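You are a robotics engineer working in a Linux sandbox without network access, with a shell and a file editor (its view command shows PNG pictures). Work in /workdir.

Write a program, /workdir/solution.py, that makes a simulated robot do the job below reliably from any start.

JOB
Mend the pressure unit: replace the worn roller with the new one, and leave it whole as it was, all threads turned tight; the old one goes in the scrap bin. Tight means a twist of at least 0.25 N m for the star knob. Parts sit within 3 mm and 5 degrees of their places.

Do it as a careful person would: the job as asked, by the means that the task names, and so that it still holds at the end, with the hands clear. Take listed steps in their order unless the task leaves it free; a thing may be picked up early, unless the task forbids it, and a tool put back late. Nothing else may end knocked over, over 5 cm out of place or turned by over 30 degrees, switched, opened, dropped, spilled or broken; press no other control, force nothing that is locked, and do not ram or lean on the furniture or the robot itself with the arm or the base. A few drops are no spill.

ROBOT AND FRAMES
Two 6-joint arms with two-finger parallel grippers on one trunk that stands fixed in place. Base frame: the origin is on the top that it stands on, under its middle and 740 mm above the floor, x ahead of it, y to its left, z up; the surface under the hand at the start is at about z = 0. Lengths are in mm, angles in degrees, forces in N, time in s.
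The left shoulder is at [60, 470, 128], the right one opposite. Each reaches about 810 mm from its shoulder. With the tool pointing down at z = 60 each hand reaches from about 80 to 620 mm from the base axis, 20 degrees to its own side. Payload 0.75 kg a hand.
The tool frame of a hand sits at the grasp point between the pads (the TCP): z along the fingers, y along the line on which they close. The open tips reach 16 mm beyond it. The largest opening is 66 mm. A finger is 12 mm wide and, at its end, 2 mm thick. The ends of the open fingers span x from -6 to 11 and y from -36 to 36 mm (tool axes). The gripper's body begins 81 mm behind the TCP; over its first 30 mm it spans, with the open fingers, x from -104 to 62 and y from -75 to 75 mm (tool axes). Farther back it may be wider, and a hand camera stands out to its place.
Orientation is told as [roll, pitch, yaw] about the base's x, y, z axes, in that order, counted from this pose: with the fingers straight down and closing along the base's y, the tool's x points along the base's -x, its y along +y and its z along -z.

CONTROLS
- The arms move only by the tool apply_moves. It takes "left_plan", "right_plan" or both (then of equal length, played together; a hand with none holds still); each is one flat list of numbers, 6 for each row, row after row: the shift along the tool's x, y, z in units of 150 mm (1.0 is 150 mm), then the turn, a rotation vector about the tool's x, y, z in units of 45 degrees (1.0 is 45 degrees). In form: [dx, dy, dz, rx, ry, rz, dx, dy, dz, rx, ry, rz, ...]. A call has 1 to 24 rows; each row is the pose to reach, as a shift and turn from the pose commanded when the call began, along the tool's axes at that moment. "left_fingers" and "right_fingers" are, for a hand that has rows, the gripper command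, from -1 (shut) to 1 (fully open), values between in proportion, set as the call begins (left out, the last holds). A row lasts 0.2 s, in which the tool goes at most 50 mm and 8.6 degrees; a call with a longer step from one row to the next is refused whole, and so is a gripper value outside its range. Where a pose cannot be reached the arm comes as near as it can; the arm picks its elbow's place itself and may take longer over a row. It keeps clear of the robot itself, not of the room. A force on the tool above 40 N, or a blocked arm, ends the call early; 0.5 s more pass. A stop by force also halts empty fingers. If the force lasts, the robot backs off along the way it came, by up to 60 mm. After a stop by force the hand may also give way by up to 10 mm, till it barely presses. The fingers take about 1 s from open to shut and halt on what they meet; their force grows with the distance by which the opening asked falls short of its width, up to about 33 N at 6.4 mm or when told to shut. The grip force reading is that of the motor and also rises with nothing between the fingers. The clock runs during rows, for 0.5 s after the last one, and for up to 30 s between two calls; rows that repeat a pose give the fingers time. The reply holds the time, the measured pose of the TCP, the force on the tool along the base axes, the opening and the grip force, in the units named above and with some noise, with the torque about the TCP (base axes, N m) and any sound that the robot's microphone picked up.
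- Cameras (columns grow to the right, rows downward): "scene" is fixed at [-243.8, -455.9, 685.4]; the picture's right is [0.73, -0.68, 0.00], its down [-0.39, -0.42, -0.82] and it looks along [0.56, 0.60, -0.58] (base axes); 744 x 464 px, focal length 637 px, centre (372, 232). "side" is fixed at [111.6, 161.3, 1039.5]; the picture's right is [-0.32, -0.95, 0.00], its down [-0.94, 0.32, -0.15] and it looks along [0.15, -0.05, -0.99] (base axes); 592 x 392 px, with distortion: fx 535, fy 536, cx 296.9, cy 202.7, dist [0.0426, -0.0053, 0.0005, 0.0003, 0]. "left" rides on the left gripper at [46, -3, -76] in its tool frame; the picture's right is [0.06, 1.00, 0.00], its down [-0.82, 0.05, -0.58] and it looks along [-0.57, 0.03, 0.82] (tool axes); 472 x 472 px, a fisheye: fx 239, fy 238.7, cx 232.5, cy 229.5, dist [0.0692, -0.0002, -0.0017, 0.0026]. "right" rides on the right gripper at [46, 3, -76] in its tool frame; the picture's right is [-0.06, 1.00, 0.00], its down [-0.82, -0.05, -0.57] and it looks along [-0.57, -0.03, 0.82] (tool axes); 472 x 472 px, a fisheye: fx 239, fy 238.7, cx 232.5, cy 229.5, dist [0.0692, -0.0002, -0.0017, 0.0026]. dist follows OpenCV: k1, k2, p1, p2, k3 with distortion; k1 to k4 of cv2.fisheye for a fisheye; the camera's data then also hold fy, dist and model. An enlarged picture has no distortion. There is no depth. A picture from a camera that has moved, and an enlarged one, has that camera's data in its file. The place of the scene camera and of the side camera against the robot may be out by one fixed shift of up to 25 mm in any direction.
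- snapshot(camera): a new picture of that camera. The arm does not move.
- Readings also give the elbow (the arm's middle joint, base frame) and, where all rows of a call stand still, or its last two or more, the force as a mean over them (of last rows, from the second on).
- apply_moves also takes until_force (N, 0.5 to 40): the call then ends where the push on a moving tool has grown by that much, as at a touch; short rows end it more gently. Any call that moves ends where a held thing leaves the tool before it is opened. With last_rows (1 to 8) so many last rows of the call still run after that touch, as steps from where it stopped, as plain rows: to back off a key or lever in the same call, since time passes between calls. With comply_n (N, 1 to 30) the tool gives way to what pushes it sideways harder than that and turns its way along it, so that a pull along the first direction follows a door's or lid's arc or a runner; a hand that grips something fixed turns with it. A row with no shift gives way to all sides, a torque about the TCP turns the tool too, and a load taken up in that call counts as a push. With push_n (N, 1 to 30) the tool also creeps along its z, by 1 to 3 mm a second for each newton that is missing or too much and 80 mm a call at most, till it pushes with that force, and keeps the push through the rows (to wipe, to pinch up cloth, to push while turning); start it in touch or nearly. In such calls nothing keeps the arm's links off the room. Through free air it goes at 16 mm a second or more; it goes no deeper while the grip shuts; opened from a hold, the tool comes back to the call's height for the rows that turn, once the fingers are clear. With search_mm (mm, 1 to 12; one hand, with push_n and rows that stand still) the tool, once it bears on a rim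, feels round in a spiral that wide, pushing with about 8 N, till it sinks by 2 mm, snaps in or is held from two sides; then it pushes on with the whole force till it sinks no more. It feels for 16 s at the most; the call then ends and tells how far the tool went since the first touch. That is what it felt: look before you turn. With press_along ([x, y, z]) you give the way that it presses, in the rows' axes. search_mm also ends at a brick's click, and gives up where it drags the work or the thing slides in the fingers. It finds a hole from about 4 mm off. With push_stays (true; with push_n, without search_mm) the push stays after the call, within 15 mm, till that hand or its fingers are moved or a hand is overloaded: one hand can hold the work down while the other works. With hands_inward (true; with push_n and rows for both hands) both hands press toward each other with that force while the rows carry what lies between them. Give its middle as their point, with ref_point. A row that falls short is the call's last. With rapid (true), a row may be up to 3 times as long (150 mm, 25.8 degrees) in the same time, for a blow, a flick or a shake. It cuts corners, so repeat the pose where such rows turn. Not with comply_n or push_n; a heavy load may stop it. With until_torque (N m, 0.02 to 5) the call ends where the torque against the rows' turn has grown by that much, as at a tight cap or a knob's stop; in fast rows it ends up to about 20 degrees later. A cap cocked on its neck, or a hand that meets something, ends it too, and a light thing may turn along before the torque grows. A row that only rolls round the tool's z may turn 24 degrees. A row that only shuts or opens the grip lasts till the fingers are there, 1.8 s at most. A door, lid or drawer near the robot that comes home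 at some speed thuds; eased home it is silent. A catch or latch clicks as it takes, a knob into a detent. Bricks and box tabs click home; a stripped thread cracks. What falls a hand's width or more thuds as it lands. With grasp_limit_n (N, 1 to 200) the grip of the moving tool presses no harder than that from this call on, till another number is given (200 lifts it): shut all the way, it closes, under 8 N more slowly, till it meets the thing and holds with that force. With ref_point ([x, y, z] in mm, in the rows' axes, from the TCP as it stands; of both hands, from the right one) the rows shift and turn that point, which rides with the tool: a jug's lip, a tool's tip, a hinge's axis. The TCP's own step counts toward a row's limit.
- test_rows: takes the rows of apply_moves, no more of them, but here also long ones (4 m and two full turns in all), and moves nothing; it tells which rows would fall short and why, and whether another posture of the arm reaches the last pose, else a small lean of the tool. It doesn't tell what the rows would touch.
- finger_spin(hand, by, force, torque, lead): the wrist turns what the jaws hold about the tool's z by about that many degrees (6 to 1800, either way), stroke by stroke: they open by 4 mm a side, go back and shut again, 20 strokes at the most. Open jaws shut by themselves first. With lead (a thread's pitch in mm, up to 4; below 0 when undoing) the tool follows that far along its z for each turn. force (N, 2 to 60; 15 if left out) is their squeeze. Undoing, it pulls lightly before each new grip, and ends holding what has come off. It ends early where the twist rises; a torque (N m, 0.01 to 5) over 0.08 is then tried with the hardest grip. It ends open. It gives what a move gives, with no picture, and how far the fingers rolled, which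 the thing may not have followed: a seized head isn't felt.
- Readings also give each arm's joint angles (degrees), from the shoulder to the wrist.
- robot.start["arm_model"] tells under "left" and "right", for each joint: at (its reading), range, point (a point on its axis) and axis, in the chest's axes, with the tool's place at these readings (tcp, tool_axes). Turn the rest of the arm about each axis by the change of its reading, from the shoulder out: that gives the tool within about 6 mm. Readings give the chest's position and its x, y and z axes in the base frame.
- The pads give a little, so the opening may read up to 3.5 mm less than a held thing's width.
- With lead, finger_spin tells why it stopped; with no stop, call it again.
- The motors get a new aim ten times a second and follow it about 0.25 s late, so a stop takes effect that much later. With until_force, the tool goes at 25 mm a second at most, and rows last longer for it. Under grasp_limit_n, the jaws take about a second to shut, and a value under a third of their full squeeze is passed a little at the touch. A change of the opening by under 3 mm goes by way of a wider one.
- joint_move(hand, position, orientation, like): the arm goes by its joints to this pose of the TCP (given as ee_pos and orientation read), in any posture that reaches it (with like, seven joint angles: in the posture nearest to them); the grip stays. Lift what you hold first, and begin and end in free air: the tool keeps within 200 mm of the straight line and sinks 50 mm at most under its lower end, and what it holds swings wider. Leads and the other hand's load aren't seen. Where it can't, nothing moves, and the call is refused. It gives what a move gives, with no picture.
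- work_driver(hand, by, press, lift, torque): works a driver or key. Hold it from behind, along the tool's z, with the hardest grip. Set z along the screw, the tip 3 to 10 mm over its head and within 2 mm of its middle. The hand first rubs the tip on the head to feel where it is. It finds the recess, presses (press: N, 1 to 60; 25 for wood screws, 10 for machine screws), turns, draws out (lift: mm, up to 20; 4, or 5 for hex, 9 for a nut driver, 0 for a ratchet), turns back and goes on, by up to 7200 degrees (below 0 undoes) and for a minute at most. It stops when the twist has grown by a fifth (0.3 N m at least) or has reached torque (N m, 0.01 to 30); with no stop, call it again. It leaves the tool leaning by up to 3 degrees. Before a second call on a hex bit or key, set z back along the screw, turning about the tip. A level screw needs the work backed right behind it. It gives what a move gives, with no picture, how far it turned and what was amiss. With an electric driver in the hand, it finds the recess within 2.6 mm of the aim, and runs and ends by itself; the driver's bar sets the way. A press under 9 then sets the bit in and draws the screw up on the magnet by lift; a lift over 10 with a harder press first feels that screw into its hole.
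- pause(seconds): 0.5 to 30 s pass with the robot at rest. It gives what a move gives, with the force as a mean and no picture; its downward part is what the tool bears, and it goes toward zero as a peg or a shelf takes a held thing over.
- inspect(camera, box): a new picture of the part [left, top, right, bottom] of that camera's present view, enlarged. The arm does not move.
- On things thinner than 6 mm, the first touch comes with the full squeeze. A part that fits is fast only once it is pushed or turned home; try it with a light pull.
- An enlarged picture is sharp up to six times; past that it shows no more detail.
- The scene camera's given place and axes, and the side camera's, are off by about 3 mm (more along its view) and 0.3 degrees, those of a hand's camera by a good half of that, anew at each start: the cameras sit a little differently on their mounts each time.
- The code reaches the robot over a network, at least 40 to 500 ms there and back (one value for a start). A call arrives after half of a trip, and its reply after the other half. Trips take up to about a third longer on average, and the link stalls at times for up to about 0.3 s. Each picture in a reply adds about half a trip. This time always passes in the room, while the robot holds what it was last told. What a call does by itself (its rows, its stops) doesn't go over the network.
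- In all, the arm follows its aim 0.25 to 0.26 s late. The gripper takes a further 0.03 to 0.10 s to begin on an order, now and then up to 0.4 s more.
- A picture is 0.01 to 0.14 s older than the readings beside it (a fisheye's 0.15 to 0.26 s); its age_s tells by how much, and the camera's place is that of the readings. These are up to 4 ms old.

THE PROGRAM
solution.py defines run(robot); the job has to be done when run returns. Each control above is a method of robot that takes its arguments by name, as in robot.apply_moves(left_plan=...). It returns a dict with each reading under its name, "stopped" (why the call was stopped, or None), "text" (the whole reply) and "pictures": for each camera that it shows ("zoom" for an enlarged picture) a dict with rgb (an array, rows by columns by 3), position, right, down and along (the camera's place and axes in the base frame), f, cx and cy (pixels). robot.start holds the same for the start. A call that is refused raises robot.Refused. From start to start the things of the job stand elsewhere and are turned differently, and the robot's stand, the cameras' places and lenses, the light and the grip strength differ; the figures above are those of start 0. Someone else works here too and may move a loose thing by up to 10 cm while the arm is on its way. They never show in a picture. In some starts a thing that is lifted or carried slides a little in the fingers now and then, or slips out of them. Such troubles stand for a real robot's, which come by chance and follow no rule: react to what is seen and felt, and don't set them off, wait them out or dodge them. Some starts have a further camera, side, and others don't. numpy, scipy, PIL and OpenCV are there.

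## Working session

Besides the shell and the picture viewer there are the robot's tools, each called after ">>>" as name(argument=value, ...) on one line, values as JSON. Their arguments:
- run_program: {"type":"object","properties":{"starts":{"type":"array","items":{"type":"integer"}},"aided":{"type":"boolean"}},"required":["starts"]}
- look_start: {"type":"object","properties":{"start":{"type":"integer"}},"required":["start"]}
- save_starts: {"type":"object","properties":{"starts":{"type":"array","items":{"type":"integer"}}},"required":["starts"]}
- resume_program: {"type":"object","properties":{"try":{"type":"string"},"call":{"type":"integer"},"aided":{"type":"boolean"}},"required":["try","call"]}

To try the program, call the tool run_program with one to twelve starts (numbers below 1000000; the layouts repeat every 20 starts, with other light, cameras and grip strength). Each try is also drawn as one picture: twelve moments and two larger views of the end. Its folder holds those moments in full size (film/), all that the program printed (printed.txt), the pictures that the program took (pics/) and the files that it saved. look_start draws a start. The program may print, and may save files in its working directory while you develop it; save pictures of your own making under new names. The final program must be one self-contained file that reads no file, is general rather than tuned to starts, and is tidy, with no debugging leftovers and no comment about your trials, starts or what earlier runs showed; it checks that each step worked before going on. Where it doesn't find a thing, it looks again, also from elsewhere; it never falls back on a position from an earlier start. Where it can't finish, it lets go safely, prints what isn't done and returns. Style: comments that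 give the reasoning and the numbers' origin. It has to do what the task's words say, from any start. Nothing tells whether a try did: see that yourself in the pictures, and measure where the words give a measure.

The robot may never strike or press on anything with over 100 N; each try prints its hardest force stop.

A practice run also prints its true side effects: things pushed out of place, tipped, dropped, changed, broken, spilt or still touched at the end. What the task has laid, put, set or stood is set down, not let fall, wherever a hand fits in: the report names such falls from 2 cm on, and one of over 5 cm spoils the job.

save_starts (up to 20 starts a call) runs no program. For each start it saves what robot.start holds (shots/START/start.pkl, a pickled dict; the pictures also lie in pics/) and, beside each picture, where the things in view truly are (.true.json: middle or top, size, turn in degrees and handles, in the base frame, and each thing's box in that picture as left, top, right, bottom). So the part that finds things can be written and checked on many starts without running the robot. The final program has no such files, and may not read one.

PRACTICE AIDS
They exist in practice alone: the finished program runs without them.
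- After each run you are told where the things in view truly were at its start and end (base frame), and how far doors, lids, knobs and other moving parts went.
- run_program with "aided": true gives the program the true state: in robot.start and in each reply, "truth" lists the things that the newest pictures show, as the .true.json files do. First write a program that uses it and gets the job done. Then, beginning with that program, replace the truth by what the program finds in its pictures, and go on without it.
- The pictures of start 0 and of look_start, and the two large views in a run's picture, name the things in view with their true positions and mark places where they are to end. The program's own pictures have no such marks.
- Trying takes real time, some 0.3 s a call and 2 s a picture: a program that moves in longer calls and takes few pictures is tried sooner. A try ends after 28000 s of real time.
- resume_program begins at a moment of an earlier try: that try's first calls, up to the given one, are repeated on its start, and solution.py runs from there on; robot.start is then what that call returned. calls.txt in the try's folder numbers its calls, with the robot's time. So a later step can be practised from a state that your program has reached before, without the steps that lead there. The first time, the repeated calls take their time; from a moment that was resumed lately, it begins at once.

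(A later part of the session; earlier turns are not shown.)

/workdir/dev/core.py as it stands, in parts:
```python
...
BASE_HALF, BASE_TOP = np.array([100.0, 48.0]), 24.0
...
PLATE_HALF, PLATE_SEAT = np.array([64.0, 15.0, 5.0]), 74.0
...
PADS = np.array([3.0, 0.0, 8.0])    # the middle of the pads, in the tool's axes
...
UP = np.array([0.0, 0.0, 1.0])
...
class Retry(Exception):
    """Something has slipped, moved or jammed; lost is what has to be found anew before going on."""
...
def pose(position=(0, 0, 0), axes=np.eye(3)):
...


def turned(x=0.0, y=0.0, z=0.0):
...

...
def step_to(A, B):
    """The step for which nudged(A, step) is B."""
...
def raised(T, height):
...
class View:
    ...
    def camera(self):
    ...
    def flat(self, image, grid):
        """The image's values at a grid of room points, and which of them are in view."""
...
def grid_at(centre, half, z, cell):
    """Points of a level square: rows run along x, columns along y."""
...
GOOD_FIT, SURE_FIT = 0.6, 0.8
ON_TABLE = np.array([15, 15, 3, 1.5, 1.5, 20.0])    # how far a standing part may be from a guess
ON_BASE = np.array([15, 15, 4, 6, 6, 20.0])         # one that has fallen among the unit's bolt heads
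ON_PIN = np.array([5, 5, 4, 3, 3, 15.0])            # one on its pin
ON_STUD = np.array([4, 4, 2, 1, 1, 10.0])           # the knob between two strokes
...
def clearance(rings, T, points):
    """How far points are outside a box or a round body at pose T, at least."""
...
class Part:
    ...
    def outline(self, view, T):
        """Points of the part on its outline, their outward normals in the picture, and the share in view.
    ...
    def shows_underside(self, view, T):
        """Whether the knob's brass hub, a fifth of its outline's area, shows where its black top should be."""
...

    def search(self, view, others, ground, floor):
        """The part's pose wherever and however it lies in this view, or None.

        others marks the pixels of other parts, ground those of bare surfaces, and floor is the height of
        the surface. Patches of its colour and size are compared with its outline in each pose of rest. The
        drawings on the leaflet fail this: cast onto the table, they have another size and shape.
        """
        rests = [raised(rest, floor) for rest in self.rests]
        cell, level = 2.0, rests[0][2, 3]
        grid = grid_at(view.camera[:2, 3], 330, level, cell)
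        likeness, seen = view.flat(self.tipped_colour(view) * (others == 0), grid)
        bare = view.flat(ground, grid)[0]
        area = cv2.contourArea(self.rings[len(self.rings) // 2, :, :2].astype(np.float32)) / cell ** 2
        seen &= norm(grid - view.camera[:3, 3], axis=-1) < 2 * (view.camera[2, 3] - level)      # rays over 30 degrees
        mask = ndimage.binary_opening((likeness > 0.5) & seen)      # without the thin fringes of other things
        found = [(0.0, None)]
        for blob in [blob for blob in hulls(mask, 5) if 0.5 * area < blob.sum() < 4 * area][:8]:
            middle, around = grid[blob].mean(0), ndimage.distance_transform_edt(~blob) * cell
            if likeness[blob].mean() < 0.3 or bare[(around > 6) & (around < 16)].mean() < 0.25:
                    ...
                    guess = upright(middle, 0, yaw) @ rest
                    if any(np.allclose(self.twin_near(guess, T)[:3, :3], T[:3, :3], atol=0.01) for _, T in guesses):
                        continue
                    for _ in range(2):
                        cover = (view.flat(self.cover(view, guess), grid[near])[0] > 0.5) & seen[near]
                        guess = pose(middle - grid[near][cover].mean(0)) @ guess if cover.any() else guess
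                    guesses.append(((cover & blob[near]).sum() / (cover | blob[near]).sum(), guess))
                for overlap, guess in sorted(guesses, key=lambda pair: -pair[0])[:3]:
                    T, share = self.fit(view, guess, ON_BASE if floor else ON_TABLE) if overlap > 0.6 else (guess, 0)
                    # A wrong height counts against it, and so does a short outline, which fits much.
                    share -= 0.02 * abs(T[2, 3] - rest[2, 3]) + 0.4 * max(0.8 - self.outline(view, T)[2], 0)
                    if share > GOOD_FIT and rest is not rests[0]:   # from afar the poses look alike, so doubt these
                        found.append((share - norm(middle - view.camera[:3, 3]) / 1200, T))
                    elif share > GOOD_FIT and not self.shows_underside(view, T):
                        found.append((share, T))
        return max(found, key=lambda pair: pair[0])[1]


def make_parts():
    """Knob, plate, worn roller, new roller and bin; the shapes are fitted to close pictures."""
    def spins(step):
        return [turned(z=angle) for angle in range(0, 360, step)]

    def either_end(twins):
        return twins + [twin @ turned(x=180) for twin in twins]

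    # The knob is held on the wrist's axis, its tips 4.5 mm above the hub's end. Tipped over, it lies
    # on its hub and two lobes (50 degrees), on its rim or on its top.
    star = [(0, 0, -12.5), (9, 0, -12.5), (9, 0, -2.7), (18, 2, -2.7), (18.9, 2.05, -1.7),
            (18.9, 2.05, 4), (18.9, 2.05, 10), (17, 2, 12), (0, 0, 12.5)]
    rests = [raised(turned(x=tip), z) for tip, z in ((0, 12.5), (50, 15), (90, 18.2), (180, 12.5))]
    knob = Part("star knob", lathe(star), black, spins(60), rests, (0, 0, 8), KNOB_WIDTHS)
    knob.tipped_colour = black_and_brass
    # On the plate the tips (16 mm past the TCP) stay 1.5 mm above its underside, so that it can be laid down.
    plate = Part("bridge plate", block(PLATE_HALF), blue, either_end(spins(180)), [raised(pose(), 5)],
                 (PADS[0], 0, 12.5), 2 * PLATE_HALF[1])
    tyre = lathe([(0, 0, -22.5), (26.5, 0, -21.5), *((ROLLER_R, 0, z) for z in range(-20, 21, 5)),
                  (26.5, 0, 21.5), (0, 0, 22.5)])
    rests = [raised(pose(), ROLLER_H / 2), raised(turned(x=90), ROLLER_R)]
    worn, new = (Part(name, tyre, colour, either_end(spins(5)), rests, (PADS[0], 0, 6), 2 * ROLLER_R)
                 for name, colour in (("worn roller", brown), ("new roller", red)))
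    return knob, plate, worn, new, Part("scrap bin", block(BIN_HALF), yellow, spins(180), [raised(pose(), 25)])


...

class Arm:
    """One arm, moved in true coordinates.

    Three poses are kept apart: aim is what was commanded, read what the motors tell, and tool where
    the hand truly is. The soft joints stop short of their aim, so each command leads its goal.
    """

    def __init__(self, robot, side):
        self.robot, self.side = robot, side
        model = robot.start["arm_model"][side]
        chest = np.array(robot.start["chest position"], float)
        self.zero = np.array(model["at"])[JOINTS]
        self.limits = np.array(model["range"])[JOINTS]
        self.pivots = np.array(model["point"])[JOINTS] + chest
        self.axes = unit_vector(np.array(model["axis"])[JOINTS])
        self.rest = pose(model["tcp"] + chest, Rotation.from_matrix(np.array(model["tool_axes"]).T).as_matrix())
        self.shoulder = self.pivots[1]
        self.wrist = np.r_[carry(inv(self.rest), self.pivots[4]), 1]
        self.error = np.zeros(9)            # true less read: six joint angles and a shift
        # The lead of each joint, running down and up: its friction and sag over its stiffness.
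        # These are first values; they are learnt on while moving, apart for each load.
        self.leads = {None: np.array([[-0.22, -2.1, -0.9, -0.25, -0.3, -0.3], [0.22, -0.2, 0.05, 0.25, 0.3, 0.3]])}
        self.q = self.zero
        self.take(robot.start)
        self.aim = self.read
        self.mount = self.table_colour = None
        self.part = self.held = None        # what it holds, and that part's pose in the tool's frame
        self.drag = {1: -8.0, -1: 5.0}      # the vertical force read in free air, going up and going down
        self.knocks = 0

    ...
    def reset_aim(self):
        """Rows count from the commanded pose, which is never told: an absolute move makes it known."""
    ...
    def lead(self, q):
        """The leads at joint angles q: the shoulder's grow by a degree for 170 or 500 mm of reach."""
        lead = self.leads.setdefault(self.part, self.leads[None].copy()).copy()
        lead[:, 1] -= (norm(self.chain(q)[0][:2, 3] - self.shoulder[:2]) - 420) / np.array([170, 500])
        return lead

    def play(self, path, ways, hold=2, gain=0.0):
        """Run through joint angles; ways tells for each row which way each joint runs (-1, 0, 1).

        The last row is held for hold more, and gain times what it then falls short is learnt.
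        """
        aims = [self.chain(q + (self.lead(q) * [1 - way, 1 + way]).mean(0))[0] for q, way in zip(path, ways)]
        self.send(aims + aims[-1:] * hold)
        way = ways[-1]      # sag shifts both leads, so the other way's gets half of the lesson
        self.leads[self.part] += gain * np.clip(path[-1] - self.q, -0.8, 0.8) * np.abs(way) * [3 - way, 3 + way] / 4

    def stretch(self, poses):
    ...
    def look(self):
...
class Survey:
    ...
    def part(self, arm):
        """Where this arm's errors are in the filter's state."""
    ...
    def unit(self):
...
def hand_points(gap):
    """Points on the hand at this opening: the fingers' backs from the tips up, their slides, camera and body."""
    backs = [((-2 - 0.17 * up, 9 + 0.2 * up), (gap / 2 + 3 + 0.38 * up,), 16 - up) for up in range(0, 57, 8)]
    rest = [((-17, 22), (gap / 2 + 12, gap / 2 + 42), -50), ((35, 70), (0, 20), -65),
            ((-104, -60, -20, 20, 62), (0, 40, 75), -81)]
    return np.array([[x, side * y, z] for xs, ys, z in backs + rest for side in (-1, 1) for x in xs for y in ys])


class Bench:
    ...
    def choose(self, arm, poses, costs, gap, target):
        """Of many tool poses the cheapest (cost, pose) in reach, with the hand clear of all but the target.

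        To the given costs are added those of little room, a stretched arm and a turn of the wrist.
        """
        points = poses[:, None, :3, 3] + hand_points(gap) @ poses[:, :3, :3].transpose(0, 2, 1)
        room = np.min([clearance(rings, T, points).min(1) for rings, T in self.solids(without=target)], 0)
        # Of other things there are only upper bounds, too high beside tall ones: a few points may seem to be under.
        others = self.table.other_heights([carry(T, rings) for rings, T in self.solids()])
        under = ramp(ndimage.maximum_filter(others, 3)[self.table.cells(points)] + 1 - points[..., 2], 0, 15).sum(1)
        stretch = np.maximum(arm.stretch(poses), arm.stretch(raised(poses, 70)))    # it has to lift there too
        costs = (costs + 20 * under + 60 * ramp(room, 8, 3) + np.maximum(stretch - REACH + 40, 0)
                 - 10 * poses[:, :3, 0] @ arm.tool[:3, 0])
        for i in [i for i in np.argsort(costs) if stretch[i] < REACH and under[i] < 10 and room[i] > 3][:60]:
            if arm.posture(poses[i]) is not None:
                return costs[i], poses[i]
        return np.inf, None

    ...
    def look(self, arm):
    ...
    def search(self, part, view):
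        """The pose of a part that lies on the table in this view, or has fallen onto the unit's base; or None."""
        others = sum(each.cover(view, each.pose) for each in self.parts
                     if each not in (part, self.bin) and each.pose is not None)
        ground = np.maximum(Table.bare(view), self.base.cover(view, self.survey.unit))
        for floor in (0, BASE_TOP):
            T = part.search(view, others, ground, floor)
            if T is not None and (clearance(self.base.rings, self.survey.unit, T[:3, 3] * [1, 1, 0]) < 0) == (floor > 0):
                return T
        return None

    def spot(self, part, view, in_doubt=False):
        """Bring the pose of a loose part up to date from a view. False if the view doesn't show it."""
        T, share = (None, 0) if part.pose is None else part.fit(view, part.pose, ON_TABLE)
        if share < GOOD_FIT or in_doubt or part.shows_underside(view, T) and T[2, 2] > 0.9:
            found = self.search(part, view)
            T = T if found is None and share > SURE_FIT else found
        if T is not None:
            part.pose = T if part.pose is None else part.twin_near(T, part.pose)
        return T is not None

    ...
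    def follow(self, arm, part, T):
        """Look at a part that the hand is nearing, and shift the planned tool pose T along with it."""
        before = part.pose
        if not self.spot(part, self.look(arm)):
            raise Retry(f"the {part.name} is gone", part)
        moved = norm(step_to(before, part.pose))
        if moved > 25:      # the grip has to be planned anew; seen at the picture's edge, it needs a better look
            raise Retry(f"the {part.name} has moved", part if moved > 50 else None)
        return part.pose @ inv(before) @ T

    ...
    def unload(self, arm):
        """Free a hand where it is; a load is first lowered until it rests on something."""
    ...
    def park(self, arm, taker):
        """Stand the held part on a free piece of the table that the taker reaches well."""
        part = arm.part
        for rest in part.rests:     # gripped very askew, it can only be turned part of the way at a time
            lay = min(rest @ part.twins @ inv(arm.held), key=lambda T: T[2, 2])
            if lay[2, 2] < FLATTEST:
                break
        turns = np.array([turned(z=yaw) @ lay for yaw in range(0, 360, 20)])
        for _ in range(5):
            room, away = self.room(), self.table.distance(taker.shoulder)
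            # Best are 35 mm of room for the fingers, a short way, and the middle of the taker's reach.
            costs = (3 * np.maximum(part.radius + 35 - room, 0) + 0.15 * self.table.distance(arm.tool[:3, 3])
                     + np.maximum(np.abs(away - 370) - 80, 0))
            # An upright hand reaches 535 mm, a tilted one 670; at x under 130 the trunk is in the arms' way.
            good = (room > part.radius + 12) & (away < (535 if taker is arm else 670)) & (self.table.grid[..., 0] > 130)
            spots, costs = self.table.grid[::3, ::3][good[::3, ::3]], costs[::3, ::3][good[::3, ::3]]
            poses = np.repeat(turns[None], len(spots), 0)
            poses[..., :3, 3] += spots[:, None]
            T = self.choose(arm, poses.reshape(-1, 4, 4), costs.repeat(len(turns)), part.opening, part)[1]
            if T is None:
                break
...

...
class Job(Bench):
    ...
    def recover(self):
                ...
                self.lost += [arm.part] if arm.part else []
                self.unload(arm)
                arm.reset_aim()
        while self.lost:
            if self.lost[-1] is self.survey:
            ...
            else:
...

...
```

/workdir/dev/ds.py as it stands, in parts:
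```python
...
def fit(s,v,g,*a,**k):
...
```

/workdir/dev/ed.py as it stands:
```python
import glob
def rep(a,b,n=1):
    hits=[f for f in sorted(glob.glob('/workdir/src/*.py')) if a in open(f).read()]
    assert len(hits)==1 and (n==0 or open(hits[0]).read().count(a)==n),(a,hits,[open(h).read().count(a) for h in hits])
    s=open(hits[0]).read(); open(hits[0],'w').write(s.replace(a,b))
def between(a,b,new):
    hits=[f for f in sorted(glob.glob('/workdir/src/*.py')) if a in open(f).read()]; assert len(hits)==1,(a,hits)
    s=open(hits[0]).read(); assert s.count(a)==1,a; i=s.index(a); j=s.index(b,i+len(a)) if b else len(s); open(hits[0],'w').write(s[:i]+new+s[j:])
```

```bash
cd /workdir/dev; cat > /tmp/p1.py <<'EOF'
from ed import *
# leads
rep('''

class Arm:
''','''# How far each joint's command has to lead its goal, running down and up: friction and sag over stiffness.
# These are means over many postures; they are adjusted while moving, by LEAD_RANGE at most.
LEADS = np.array([[-0.22, -2.1, -0.9, -0.25, -0.3, -0.3], [0.22, -0.2, 0.05, 0.25, 0.3, 0.3]])
LEAD_RANGE = np.array([0.4, 1.5, 0.8, 0.6, 0.6, 0.6])


class Arm:
''')
between('''        # The lead of each joint, running down and up''','''        self.q = self.zero
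''','''        self.leads = {None: LEADS}          # apart for each load
''')
rep('''self.leads[None].copy()).copy()''','''self.leads[None]).copy()''')
rep('''        self.leads[self.part] += gain * np.clip(path[-1] - self.q, -0.8, 0.8) * np.abs(way) * [3 - way, 3 + way] / 4
''','''        lesson = gain * np.clip(path[-1] - self.q, -0.8, 0.8) * np.abs(way) * [3 - way, 3 + way] / 4
        self.leads[self.part] = np.clip(self.leads[self.part] + lesson, LEADS - LEAD_RANGE, LEADS + LEAD_RANGE)
''')
rep('''                self.unload(arm)
                arm.reset_aim()
''','''                self.unload(arm)
            arm.reset_aim()
''')
# hand
rep('''            ((-104, -60, -20, 20, 62), (0, 40, 75), -81)]
''','''            ((-104, -60, -20, 20, 62), (0, 40, 75), -81), ((-104, -20, 62), (0, 75), -120),
            ((-50, 50), (0, 50), -170)]
''')
rep('''their slides, camera and body."""''','''slides, camera, body, wrist."""''')
rep('''costs + 20 * under''','''costs + 50 * under''')
# search
between('''    def search(self, view, others, ground, floor):
''','''        likeness, seen = view.flat(self.tipped_colour''','''    def search(self, view, others, ground, centre, half):
        """The best (score, pose) of the part, however it lies on a level square in this view, or (0, None).

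        others marks the pixels of other parts, ground those of bare surfaces. Patches of its colour and
        size are compared with its outline in each pose of rest. The drawings on the leaflet fail this:
        cast onto the table, they have another size and shape.
        """
        rests = [raised(rest, centre[2]) for rest in self.rests]
        # On the unit's base it may lean on a bolt or hang over the edge, the more the longer it is.
        spread = np.r_[15, 15, 8, np.abs(self.rings).max((0, 1))[1::-1] / 3, 20] if centre[2] else ON_TABLE
        cell, level = 2.0, rests[0][2, 3]
        grid = grid_at(centre, half, level, cell)
''')
rep('''ON_BASE if floor else ON_TABLE) if overlap''','''spread) if overlap''')
rep('''ON_BASE = np.array([15, 15, 4, 6, 6, 20.0])         # one that has fallen among the unit's bolt heads
''','')
rep('''share -= 0.02 * abs(T[2, 3] - rest[2, 3]) + 0.4 * max(0.8 - self.outline(view, T)[2], 0)
''','''share -= 0.06 * abs(T[2, 3] - rest[2, 3]) / spread[2] + 0.4 * max(0.8 - self.outline(view, T)[2], 0)
''')
rep('''        return max(found, key=lambda pair: pair[0])[1]
''','''        return max(found, key=lambda pair: pair[0])
''')
between('''        for floor in (0, BASE_TOP):
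''','''        if T is not None:
            part.pose = T if''','''
        def outside(T):
            return clearance(self.base.rings, self.survey.unit, T[:3, 3] * [1, 1, 0])

        score, T = part.search(view, others, ground, view.camera[:3, 3] * [1, 1, 0], 330)
        if score and outside(T) < 0:
            score, T = 0, None
        if score < SURE_FIT and part is not self.bin:
            rival, upper = part.search(view, others, ground, self.survey.unit[:3, 3] + UP * BASE_TOP, 150)
            if rival > score + 0.1 and outside(upper) < part.radius / 2:
                return upper
        return T

    def spot(self, part, view, in_doubt=False, least=SURE_FIT):
        """Bring the pose of a loose part up to date from a view. False if the view doesn't show it.

        If a search finds nothing better, it is taken to be where it was when least of its outline fits there.
        """
        T, share = (None, 0) if part.pose is None else part.fit(view, part.pose, ON_TABLE)
        if share < GOOD_FIT or in_doubt or T[2, 2] > 0.9 and part.shows_underside(view, T):
            found = self.search(part, view)
            T = T if found is None and share > least else found
''')
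rep('''either_end(spins(180)), [raised(pose(), 5)],
                 (PADS[0], 0, 12.5), 2 * PLATE_HALF[1])''','''either_end(spins(180)),
                 [raised(pose(), 5), raised(turned(x=90), 15)], (PADS[0], 0, 12.5), 2 * PLATE_HALF[1])''')
between('''        if not self.spot(part, self.look(arm)):
            raise Retry(f"the {part.name} is gone", part)
''','''        return part.pose @ inv(before) @ T''','''        if not self.spot(part, self.look(arm), least=0.35):     # it may be half hidden, or in the hand's shadow
            raise Retry(f"the {part.name} is gone", part)
        moved = norm(step_to(before, part.pose) * [1, 1, 1, 2, 2, 2])       # a degree swings the hand's body 2 mm
        if moved > 20:      # the grip has to be planned anew; seen at the picture's edge, it needs a better look
            raise Retry(f"the {part.name} has moved", part if moved > 50 else None)
''')
rep('''            # Best are 35 mm of room for the fingers, a short way, and the middle of the taker's reach.
            costs = (3 * np.maximum(part.radius + 35 - room, 0)''','''            # Best are ample room, a short way, and the middle of the taker's reach.
            costs = (3 * np.maximum(part.radius + ample - room, 0)''')
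rep('''        turns = np.array([turned(z=yaw) @ lay for yaw in range(0, 360, 20)])
''','''        turns = np.array([turned(z=yaw) @ lay for yaw in range(0, 360, 20)])
        ample = 35 if rest is part.rests[0] else 110    # mm for the fingers, or for a tilted hand's body
''')
EOF
python3 - < /tmp/p1.py; cd ..; python3 dev/mk.py; cd dev; python3 ds.py plate 034/26:90 034/26:91 034/26:92 034/30:41 034/30:42 034/29:68 034/29:69 | cut -c1-260; python3 ds.py worn 034/30:84 034/30:85 | cut -c1-260
```

```text
smoke ok
034/26:90 ([216.0, 74.0, 24.0], -128.0, 21) -> (array([215.2,  82.0,  21.5]), 23)
    ((0.18),90,15,[213,84,17],0.0) ((0.62),0,5,[212,90,6],0.0) ((0.82),90,39,[219,75,34],0.0) ((0.97),0,29,[215,82,22],0.0)
034/26:91 ([216.0, 74.0, 24.0], -128.0, 21) -> (array([212.3,  80.9,   5.5]), 0)
    ((0.7),0,5,[212,81,6],0.0) ((0.76),0,29,[213,80,20],0.0)
034/26:92 ([216.0, 74.0, 24.0], -128.0, 21) -> (array([216.8,  81.8,  19.7]), 33)
    ((0.46),0,5,[237,104,8],0.0) ((0.87),0,29,[223,89,17],0.0)
034/30:41 ([391.0, 103.0, 30.0], -77.0, 0) -> (array([389.8, 102.9,  28.9]), 5)
    ((0.65),0,4,[394,104,6],0.0) ((0.65),0,5,[394,104,6],0.0) ((0.96),0,28,[390,103,29],0.0) ((0.96),0,29,[390,103,29],0.0)
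034/30:42 ([391.0, 103.0, 30.0], -77.0, 0) -> (array([390.9, 104.0,  27.5]), 2)
    ((0.29),0,4,[385,108,8],0.0) ((0.92),0,28,[390,104,27],0.0) ((0.95),0,29,[391,104,28],0.0)
034/29:68 ([437.0, 160.0, 15.0], -89.0, 90) -> (array([433.9, 161.1,  13.3]), 88)
    ((0.74),90,39,[424,159,39],0.0) ((0.93),90,15,[434,161,13],0.0)
034/29:69 ([437.0, 160.0, 15.0], -89.0, 90) -> (array([435.6, 162.2,  13.2]), 89)
    ((0.78),90,39,[427,167,38],0.0) ((0.98),90,15,[436,162,13],0.0)
034/30:84 ([384.0, 137.0, 58.0], -122.0, 180) -> (array([383.3, 137.3,  55.4]), 1)
    ((0.36),90,28,[390,131,28],0.03) ((0.5),90,52,[385,135,50],0.03) ((0.35),0,22,[384,133,23],0.03) ((1.0),0,46,[383,137,55],0.03)
034/30:85 ([384.0, 137.0, 58.0], -122.0, 180) -> (array([384.1, 138.0,  54.7]), 0)
    ((0.28),90,28,[391,139,29],0.04) ((0.36),90,27,[392,139,28],0.03) ((0.47),90,52,[387,136,49],0.04) ((0.5),0,22,[384,138,23],0.04) ((1.0),0,46,[384,138,55],0.03)
```

```bash
cd /workdir; ls; ls src dev; wc -l src/*.py; cat src/*.py | awk 'length>120' | head
```

```text
bak
dev
pics
runs
shots
solution.py
src
start0
view
dev:
a1.py
a2.py
a3.py
a4.py
a5.py
base.py
cam.py
core.py
d2.pkl
dg.py
ds.py
e1.py
e2.py
e3.py
ed.py
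hooks.py
inj.py
inj2.py
inj3.py
ka.py
kin.py
lg.py
lv.py
mk.py
pg.py
sheet.py
st.py
t1.py
t10.py
t2.py
t3.py
t4.py
t5.py
t6.py
t7.py
t8.py
t9.py
tq.py
tr.py
ts.py
vb.py
vf.py
vm.py
vs.py
x1.py
x2.py

src:
10_geom.py
20_view.py
25_parts.py
30_arm.py
40_job.py
  119 src/10_geom.py
  224 src/20_view.py
  242 src/25_parts.py
  331 src/30_arm.py
  743 src/40_job.py
 1659 total
```

```bash
cd /workdir; cat src/10_geom.py src/20_view.py
```

```text
"""Replace the worn roller of the pressure unit.

The unit is a base with two pins and a threaded post. A roller runs on each pin, a bridge plate
lies over the pins, and a star knob on the post clamps it. The knob and the plate are laid on
the table, the rollers are exchanged, and the plate and the knob go back on.

The arms' readings are out by millimetres and degrees, far more than the parts' play. So all is
measured with the hand cameras: the unit's bolt heads tell the arms' errors, and a part's outline
tells where it lies, or how it sits in the fingers. Lengths are in mm, angles in degrees.
"""
import contextlib
import itertools

import cv2
import numpy as np
from numpy.linalg import inv, norm
from scipy import ndimage
from scipy.optimize import least_squares
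from scipy.spatial.transform import Rotation

# The unit's sizes, measured on enlarged pictures. Its frame lies on the table under the post,
# with x toward the roller that is to be replaced.
BASE_HALF, BASE_TOP = np.array([100.0, 48.0]), 24.0
BOLTS, BOLT_D = np.array([[x, y, 27.0] for x in (-87, 87) for y in (-35, 35)]), 11.0
PIN_X, PIN_TOP, PIN_FLAT_D = 45.0, 83.0, 9.0
STUD_TOP, PITCH = 92.0, 1.25        # the stud is an M8
TIGHT = 0.45    # N m: the 0.25 asked for, and five times the noise of the twist's reading
ROLLER_R, ROLLER_H, ROLLER_SEAT = 28.0, 45.0, 28.0
PLATE_HALF, PLATE_SEAT = np.array([64.0, 15.0, 5.0]), 74.0
KNOB_H, KNOB_SEAT = 25.0, 84.0
KNOB_WIDTHS = 36.0, 42.0            # over its flats and over its lobes
BIN_HALF, BIN_FLOOR = np.array([68.5, 76.5, 25.0]), 4.0

# The hand, from the robot's description and its own camera's view of the fingers.
OPEN_GAP = 66.0
WRIST_END = 168.0                   # the last joint goes to 175 either way
PADS = np.array([3.0, 0.0, 8.0])    # the middle of the pads, in the tool's axes
DOWN = np.diag([-1.0, 1.0, -1.0])   # the tool's axes at orientation [0, 0, 0]
UP = np.array([0.0, 0.0, 1.0])


class Stuck(Exception):
    """A step has failed for good; the text says why."""


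class Retry(Exception):
    """Something has slipped, moved or jammed; lost is what has to be found anew before going on."""

    def __init__(self, text, lost=None):
        super().__init__(text)
        self.lost = lost


# ---------------------------------------------------------------- poses (4 x 4)

def turn(vector):
    """Rotation matrix of a rotation vector."""
    return cv2.Rodrigues(np.radians(np.asarray(vector, float)))[0]


def turn_of(matrix):
    """Rotation vector of a rotation matrix or a pose."""
    return Rotation.from_matrix(matrix[:3, :3]).as_rotvec(degrees=True)


def pose(position=(0, 0, 0), axes=np.eye(3)):
    T = np.eye(4)
    T[:3, :3], T[:3, 3] = axes, position
    return T


def turned(x=0.0, y=0.0, z=0.0):
    return pose(axes=turn([x, y, z]))


def upright(xy, z, yaw=0.0):
    return pose([xy[0], xy[1], z], turn([0, 0, yaw]))


def yaw_of(T):
    return np.degrees(np.arctan2(T[1, 0], T[0, 0]))


def lean_of(T):
    """Angle between a pose's z axis and the vertical, whichever way it points."""
    return np.degrees(np.arccos(np.minimum(np.abs(T[..., 2, 2]), 1)))


def wrap(angle, period=360.0):
    return (angle + period / 2) % period - period / 2


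def carry(T, points):
    return np.asarray(points, float) @ T[:3, :3].T + T[:3, 3]


def nudged(T, step):
    """T shifted by step[:3] and turned about its own origin by step[3:], in the outer axes."""
    return pose(T[:3, 3] + step[:3], turn(step[3:]) @ T[:3, :3])


def step_to(A, B):
    """The step for which nudged(A, step) is B."""
    return np.r_[B[:3, 3] - A[:3, 3], turn_of(B[:3, :3] @ A[:3, :3].T)]


def raised(T, height):
    return pose(UP * height) @ T


def unit_vector(v):
    return v / np.maximum(norm(v, axis=-1, keepdims=True), 1e-9)


def ramp(value, zero, one):
    """A soft threshold: 0 at the value zero, 1 at the value one."""
    return np.clip((value - zero) / (one - zero), 0, 1)


# ---------------------------------------------------------------- pictures

class View:
    """A hand camera's picture, with the tool's true pose, the camera's mount on it and the opening."""

    def __init__(self, picture, tool, mount, gap, table=(128.0, 128.0, 128.0)):
        self.picture, self.tool, self.mount, self.gap = picture, tool, mount, gap
        self.rgb = picture["rgb"].astype(np.float32)
        self.grey = self.rgb.mean(2)
        self.clear = self._clear_of_fingers()
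        # Shade changes the light but not the tint: the logarithms of red / green and blue / green.
        soft = cv2.GaussianBlur(self.rgb, (0, 0), 0.8)
        self.tint, table_tint = (np.log((c[..., ::2] + 8) / (c[..., 1:2] + 8)) for c in (soft, np.array(table)))
        self.off_table = self.tint - table_tint
        self.light = soft.mean(2) / np.mean(table)

    @property
    def camera(self):
        return self.tool @ self.mount

    def pixels(self, points):
        """Where points of the room appear (cv2.fisheye's model)."""
        pic, P = self.picture, carry(inv(self.camera), points)
        off_axis = np.maximum(np.hypot(P[..., 0], P[..., 1]), 1e-9)
        angle = np.arctan2(off_axis, P[..., 2])
        scale = angle * np.polyval(np.r_[pic["dist"][3::-1], 1], angle ** 2) / off_axis
        return np.stack([pic["f"] * P[..., 0] * scale + pic["cx"],
                         pic["fy"] * P[..., 1] * scale + pic["cy"]], -1)

    def _clear_of_fingers(self):
        """1 where the picture shows the room: not the fingers, not the lens's black corners."""
        pic = self.picture
        clear = np.zeros(self.grey.shape, np.uint8)
        cv2.circle(clear, (round(pic["cx"]), round(pic["cy"])), round(1.13 * pic["f"]), 1, -1)      # 60 degrees
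        # A finger is a wedge from its tip to its root, on a slide; both are taken a little too large.
        along = np.linspace(0, 1, 12)[:, None, None]
        tip = np.array([[-2, 0, 16], [9, 0, 16], [9, 3, 16], [-2, 3, 16]])
        root = np.array([[-17, 0, -75], [27, 0, -75], [27, 40, -75], [-17, 40, -75]])
        slide = np.array([[x, y, z] for x in (-17, 22) for y in (20, 45, 70) for z in (-42, -75)])
        for side in (-1, 1):
            for body in ((tip + along * (root - tip)).reshape(-1, 3), slide):
                body = (body + [0, self.gap / 2, 0]) * [1, side, 1]
                hull = cv2.convexHull(self.pixels(carry(self.tool, body)).astype(np.float32))
                cv2.fillConvexPoly(clear, hull.round().astype(np.int32), 0)
        return cv2.erode(clear, np.ones((5, 5), np.uint8), borderValue=0).astype(np.float32)

    @staticmethod
    def sample(image, pixels):
        """The image's values at a 2-D array of pixel positions, 0 outside it."""
        where = np.clip(pixels, -9, 9999).astype(np.float32)
        return cv2.remap(image.astype(np.float32), where, None, cv2.INTER_LINEAR)

    def flat(self, image, grid):
        """The image's values at a grid of room points, and which of them are in view."""
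        pixels = self.pixels(grid)
        return self.sample(image, pixels), self.sample(self.clear, pixels) > 0.99

    def across(self, points, ways):
        """Pixels of points on edges that run along ways, and the edges' normals in the picture."""
        at = self.pixels(points)
        tangent = unit_vector(self.pixels(points + 0.1 * ways) - at)
        return at, np.c_[-tangent[:, 1], tangent[:, 0]]


def search_lines(at, normals, reach):
    """Pixel positions across each edge, four to a pixel, up to reach px either way."""
    return at[:, None] + normals[:, None] * np.arange(-reach, reach + 0.01, 0.25)[:, None]


def slope_along(samples):
    """Change for each pixel along search lines, smoothed over about a pixel against the grain."""
    return 4 * ndimage.gaussian_filter1d(samples, 3, axis=1, order=1)


def grid_at(centre, half, z, cell):
    """Points of a level square: rows run along x, columns along y."""
    half = np.broadcast_to(half, 2)
    x, y = (np.arange(-h, h + cell / 2, cell) + c for h, c in zip(half, centre))
    return np.stack(np.broadcast_arrays(x[:, None], y[None, :], float(z)), -1)


def blobs(mask, least):
    """The mask's patches of at least so many cells, the largest first."""
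    labels, count = ndimage.label(mask)
    sizes = np.bincount(labels.ravel(), minlength=count + 1)
    return [labels == i for i in np.argsort(-sizes) if i and sizes[i] >= least]


def hulls(mask, gap):
    """Convex hulls of the mask's patches; those under twice gap cells apart count as one."""
    groups = [np.argwhere(group & mask)[:, ::-1] for group in blobs(ndimage.distance_transform_edt(~mask) <= gap, 1)]
    return [cv2.fillConvexPoly(np.zeros(mask.shape, np.uint8), cv2.convexHull(cells.astype(np.int32)), 1) > 0
            for cells in groups if len(cells)]


# How much each pixel looks like a thing, from 0 to 1. The limits lie between the things' tints,
# with room for the cameras' colour casts of about 0.07.

def red(view):
    return ramp(view.tint[..., 0], 0.3, 0.6) * ramp(view.tint[..., 1], -0.7, -0.4)


def blue(view):
    return ramp(view.tint[..., 1] - view.tint[..., 0], 0.2, 0.5)


def yellow(view):
    return ramp(view.tint[..., 1], -0.45, -0.8) * ramp(view.tint[..., 0], -0.1, 0.1)


def brown(view):
    """Redder than the table, which a shadow isn't, but neither the new roller's red nor the bright bin."""
    redder = view.off_table[..., 0]
    return ramp(redder, 0.02, 0.16) * ramp(redder, 0.7, 0.5) * (1 - yellow(view) * ramp(view.light, 0.3, 0.55))


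def black(view):
    """Glossy black: dark and at most as warm as the table that it mirrors, or with a dim, bluer sheen."""
    cooler = view.off_table[..., 1] - view.off_table[..., 0]
    sheen = ramp(cooler, 0.1, 0.25) * ramp(view.light, 1.1, 0.8)
    dark = ramp(np.log(view.light + 0.01), 0.0, -1.4)
    hueless = ramp(cooler, -0.35, 0.1) * ramp(view.tint[..., 0], -0.4, -0.2)     # not blue or green either
    return hueless * np.maximum(dark, sheen)


def brass(view):
    return ramp(view.off_table[..., 1], -0.08, -0.25) * ramp(view.tint[..., 0], -0.1, 0.05)


def black_and_brass(view):
    """The knob with its brass hub, which shows once it has tipped over."""
    head = black(view)
    return ndimage.grey_closing(np.maximum(head, brass(view) * ndimage.maximum_filter(head > 0.7, 25)), 5)


def table_colour(view):
    """The table's colour as this camera shows it: that of the commonest tint on the table's plane."""
    grid = grid_at((250, 0), (200, 500), 0, 15)
    colours, seen = view.flat(view.rgb, grid)
    tints = view.flat(view.tint, grid)[0][seen]
    alike = norm(tints[:, None] - tints, axis=-1) < 0.05
    return colours[seen][alike[alike.sum(1).argmax()]].mean(0)


def fit_mount(picture, tool, gap):
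    """The camera's true place on the hand, from the dark, open fingers' edges in its picture, or None."""
    axes = np.c_[picture["right"], picture["down"], picture["along"]]
    given = inv(tool) @ pose(picture["position"], Rotation.from_matrix(axes).as_matrix())
    # A finger's tip, lower edge and back, from its pad's face: both ends, and how many points to use.
    outline = [((7.4, 0, 16), (-0.6, 0, 16), 8), ((-1.9, 0, 14), (-8.5, 0, -25), 14),
               ((15.9, 16, -20), (8.7, 3, 14), 14)]
    points, ways = [], []
    for side in (-1, 1):
        for a, b, count in outline:
            a, b = ((np.array(end) + [0, gap / 2, 0]) * [1, side, 1] for end in (a, b))
            points += list(np.linspace(a, b, count))
            ways += [side * unit_vector(b - a)] * count
    points, ways = np.array(points), np.array(ways)
    view = View(picture, pose(), given, gap)
    spread = np.array([3, 3, 3, 0.2, 0.2, 0.2])     # how far the description says the mount may be off
    step = np.zeros(6)
    for reach in (16, 12, 8, 5, 3):
        at, normal = view.across(points, ways)
        line = search_lines(at, normal, reach + 2)
        rise = slope_along(view.sample(view.grey ** (0.5 if reach > 3 else 1), line))[:, 8:-8]
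        found = line[np.arange(len(line)), rise.argmax(1) + 8]

        def misses(step):
            view.mount = nudged(given, step)
            return np.r_[((view.pixels(points) - found) * normal).sum(1), 0.4 * step / spread]

        step = least_squares(misses, step, loss="cauchy", f_scale=reach / 5, x_scale=spread).x
        on_edges = np.mean(np.abs(misses(step)) < 1)
    return view.mount if on_edges > 0.7 else None


def find_spot(view, centre, diameter, bright, reach):
    """Pixel of the middle of a dark (or bright) round spot within reach mm of centre, or None."""
    cell = 0.4
    grid = grid_at(centre, reach + diameter, centre[2], cell)
    rgb, seen = view.flat(view.rgb, grid)
    level = np.log(rgb[..., 0] + 15) * (1 if bright else -1)    # red, in which the blue plate is darkest
    size = round(1.5 * diameter / cell) | 1
    rise = cv2.morphologyEx(level, cv2.MORPH_TOPHAT, np.ones((size, size), np.uint8))
    area = np.pi * (diameter / 2 / cell) ** 2
    best = None
    for blob in blobs((rise > 0.4) & seen, 0.4 * area):
        away = ndimage.distance_transform_edt(~blob) * cell
        ring, core = (away > 0.8) & (away < 2.0), ndimage.binary_erosion(blob, iterations=4)
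        if not core.any() or not seen[away < 2].all():
            continue
        # Weigh by the half-way grey, which blur doesn't shift; then ask for a lone, round disc of that size.
        inside, outside = np.median(rgb[core, 0]), np.median(rgb[ring, 0])
        share = (rgb[..., 0] - outside) / (inside - outside + 1e-6)
        weight = np.clip((share - 0.3) / 0.4, 0, 1) * (away < 1.2)
        if not 0.7 < weight.sum() / area < 1.6 or np.mean(share[ring] > 0.5) > 0.03:
            continue
        axes = np.linalg.eigvalsh(np.cov(grid[..., :2].reshape(-1, 2).T, aweights=weight.ravel()))
        middle = np.average(grid.reshape(-1, 3), 0, weight.ravel())
        solid = weight.sum() * cell ** 2 / (4 * np.pi * np.sqrt(axes.prod()))
        off = norm(middle - centre)
        if axes[1] < 2 * axes[0] and solid > 0.93 and off < reach and (best is None or off < best[0]):
            best = off, middle
    return None if best is None else view.pixels(best[1])


def guess_units(view):
    """Rough poses of the assembled unit, from the plate's blue halves; the darker roller is the worn one."""
    cell = 2.0
    grid = grid_at(view.camera[:2, 3], 330, KNOB_SEAT, cell)
    likeness, seen = view.flat(blue(view), grid)
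    halves = blobs((likeness > 0.7) & seen, 400 / cell ** 2)[:6]
    guesses = []
    for a, b in itertools.combinations_with_replacement(halves, 2):
        middle, sides, angle = cv2.minAreaRect(grid[a | b][:, :2].astype(np.float32))
        if 110 < max(sides) < 150 and 22 < min(sides) < 45:
            yaw = angle + 90 * (sides[0] < sides[1])
            rims = [[[s * PIN_X + x, y, ROLLER_SEAT + ROLLER_H] for x in (-6, 0, 6) for y in (-22, 22)]
                    for s in (1, -1)]
            ahead, behind = view.flat(view.rgb, carry(upright(middle, 0, yaw), rims))[0].mean((1, 2))
            guesses.append(upright(middle, 0, yaw if ahead < behind else yaw + 180))
    return guesses
```

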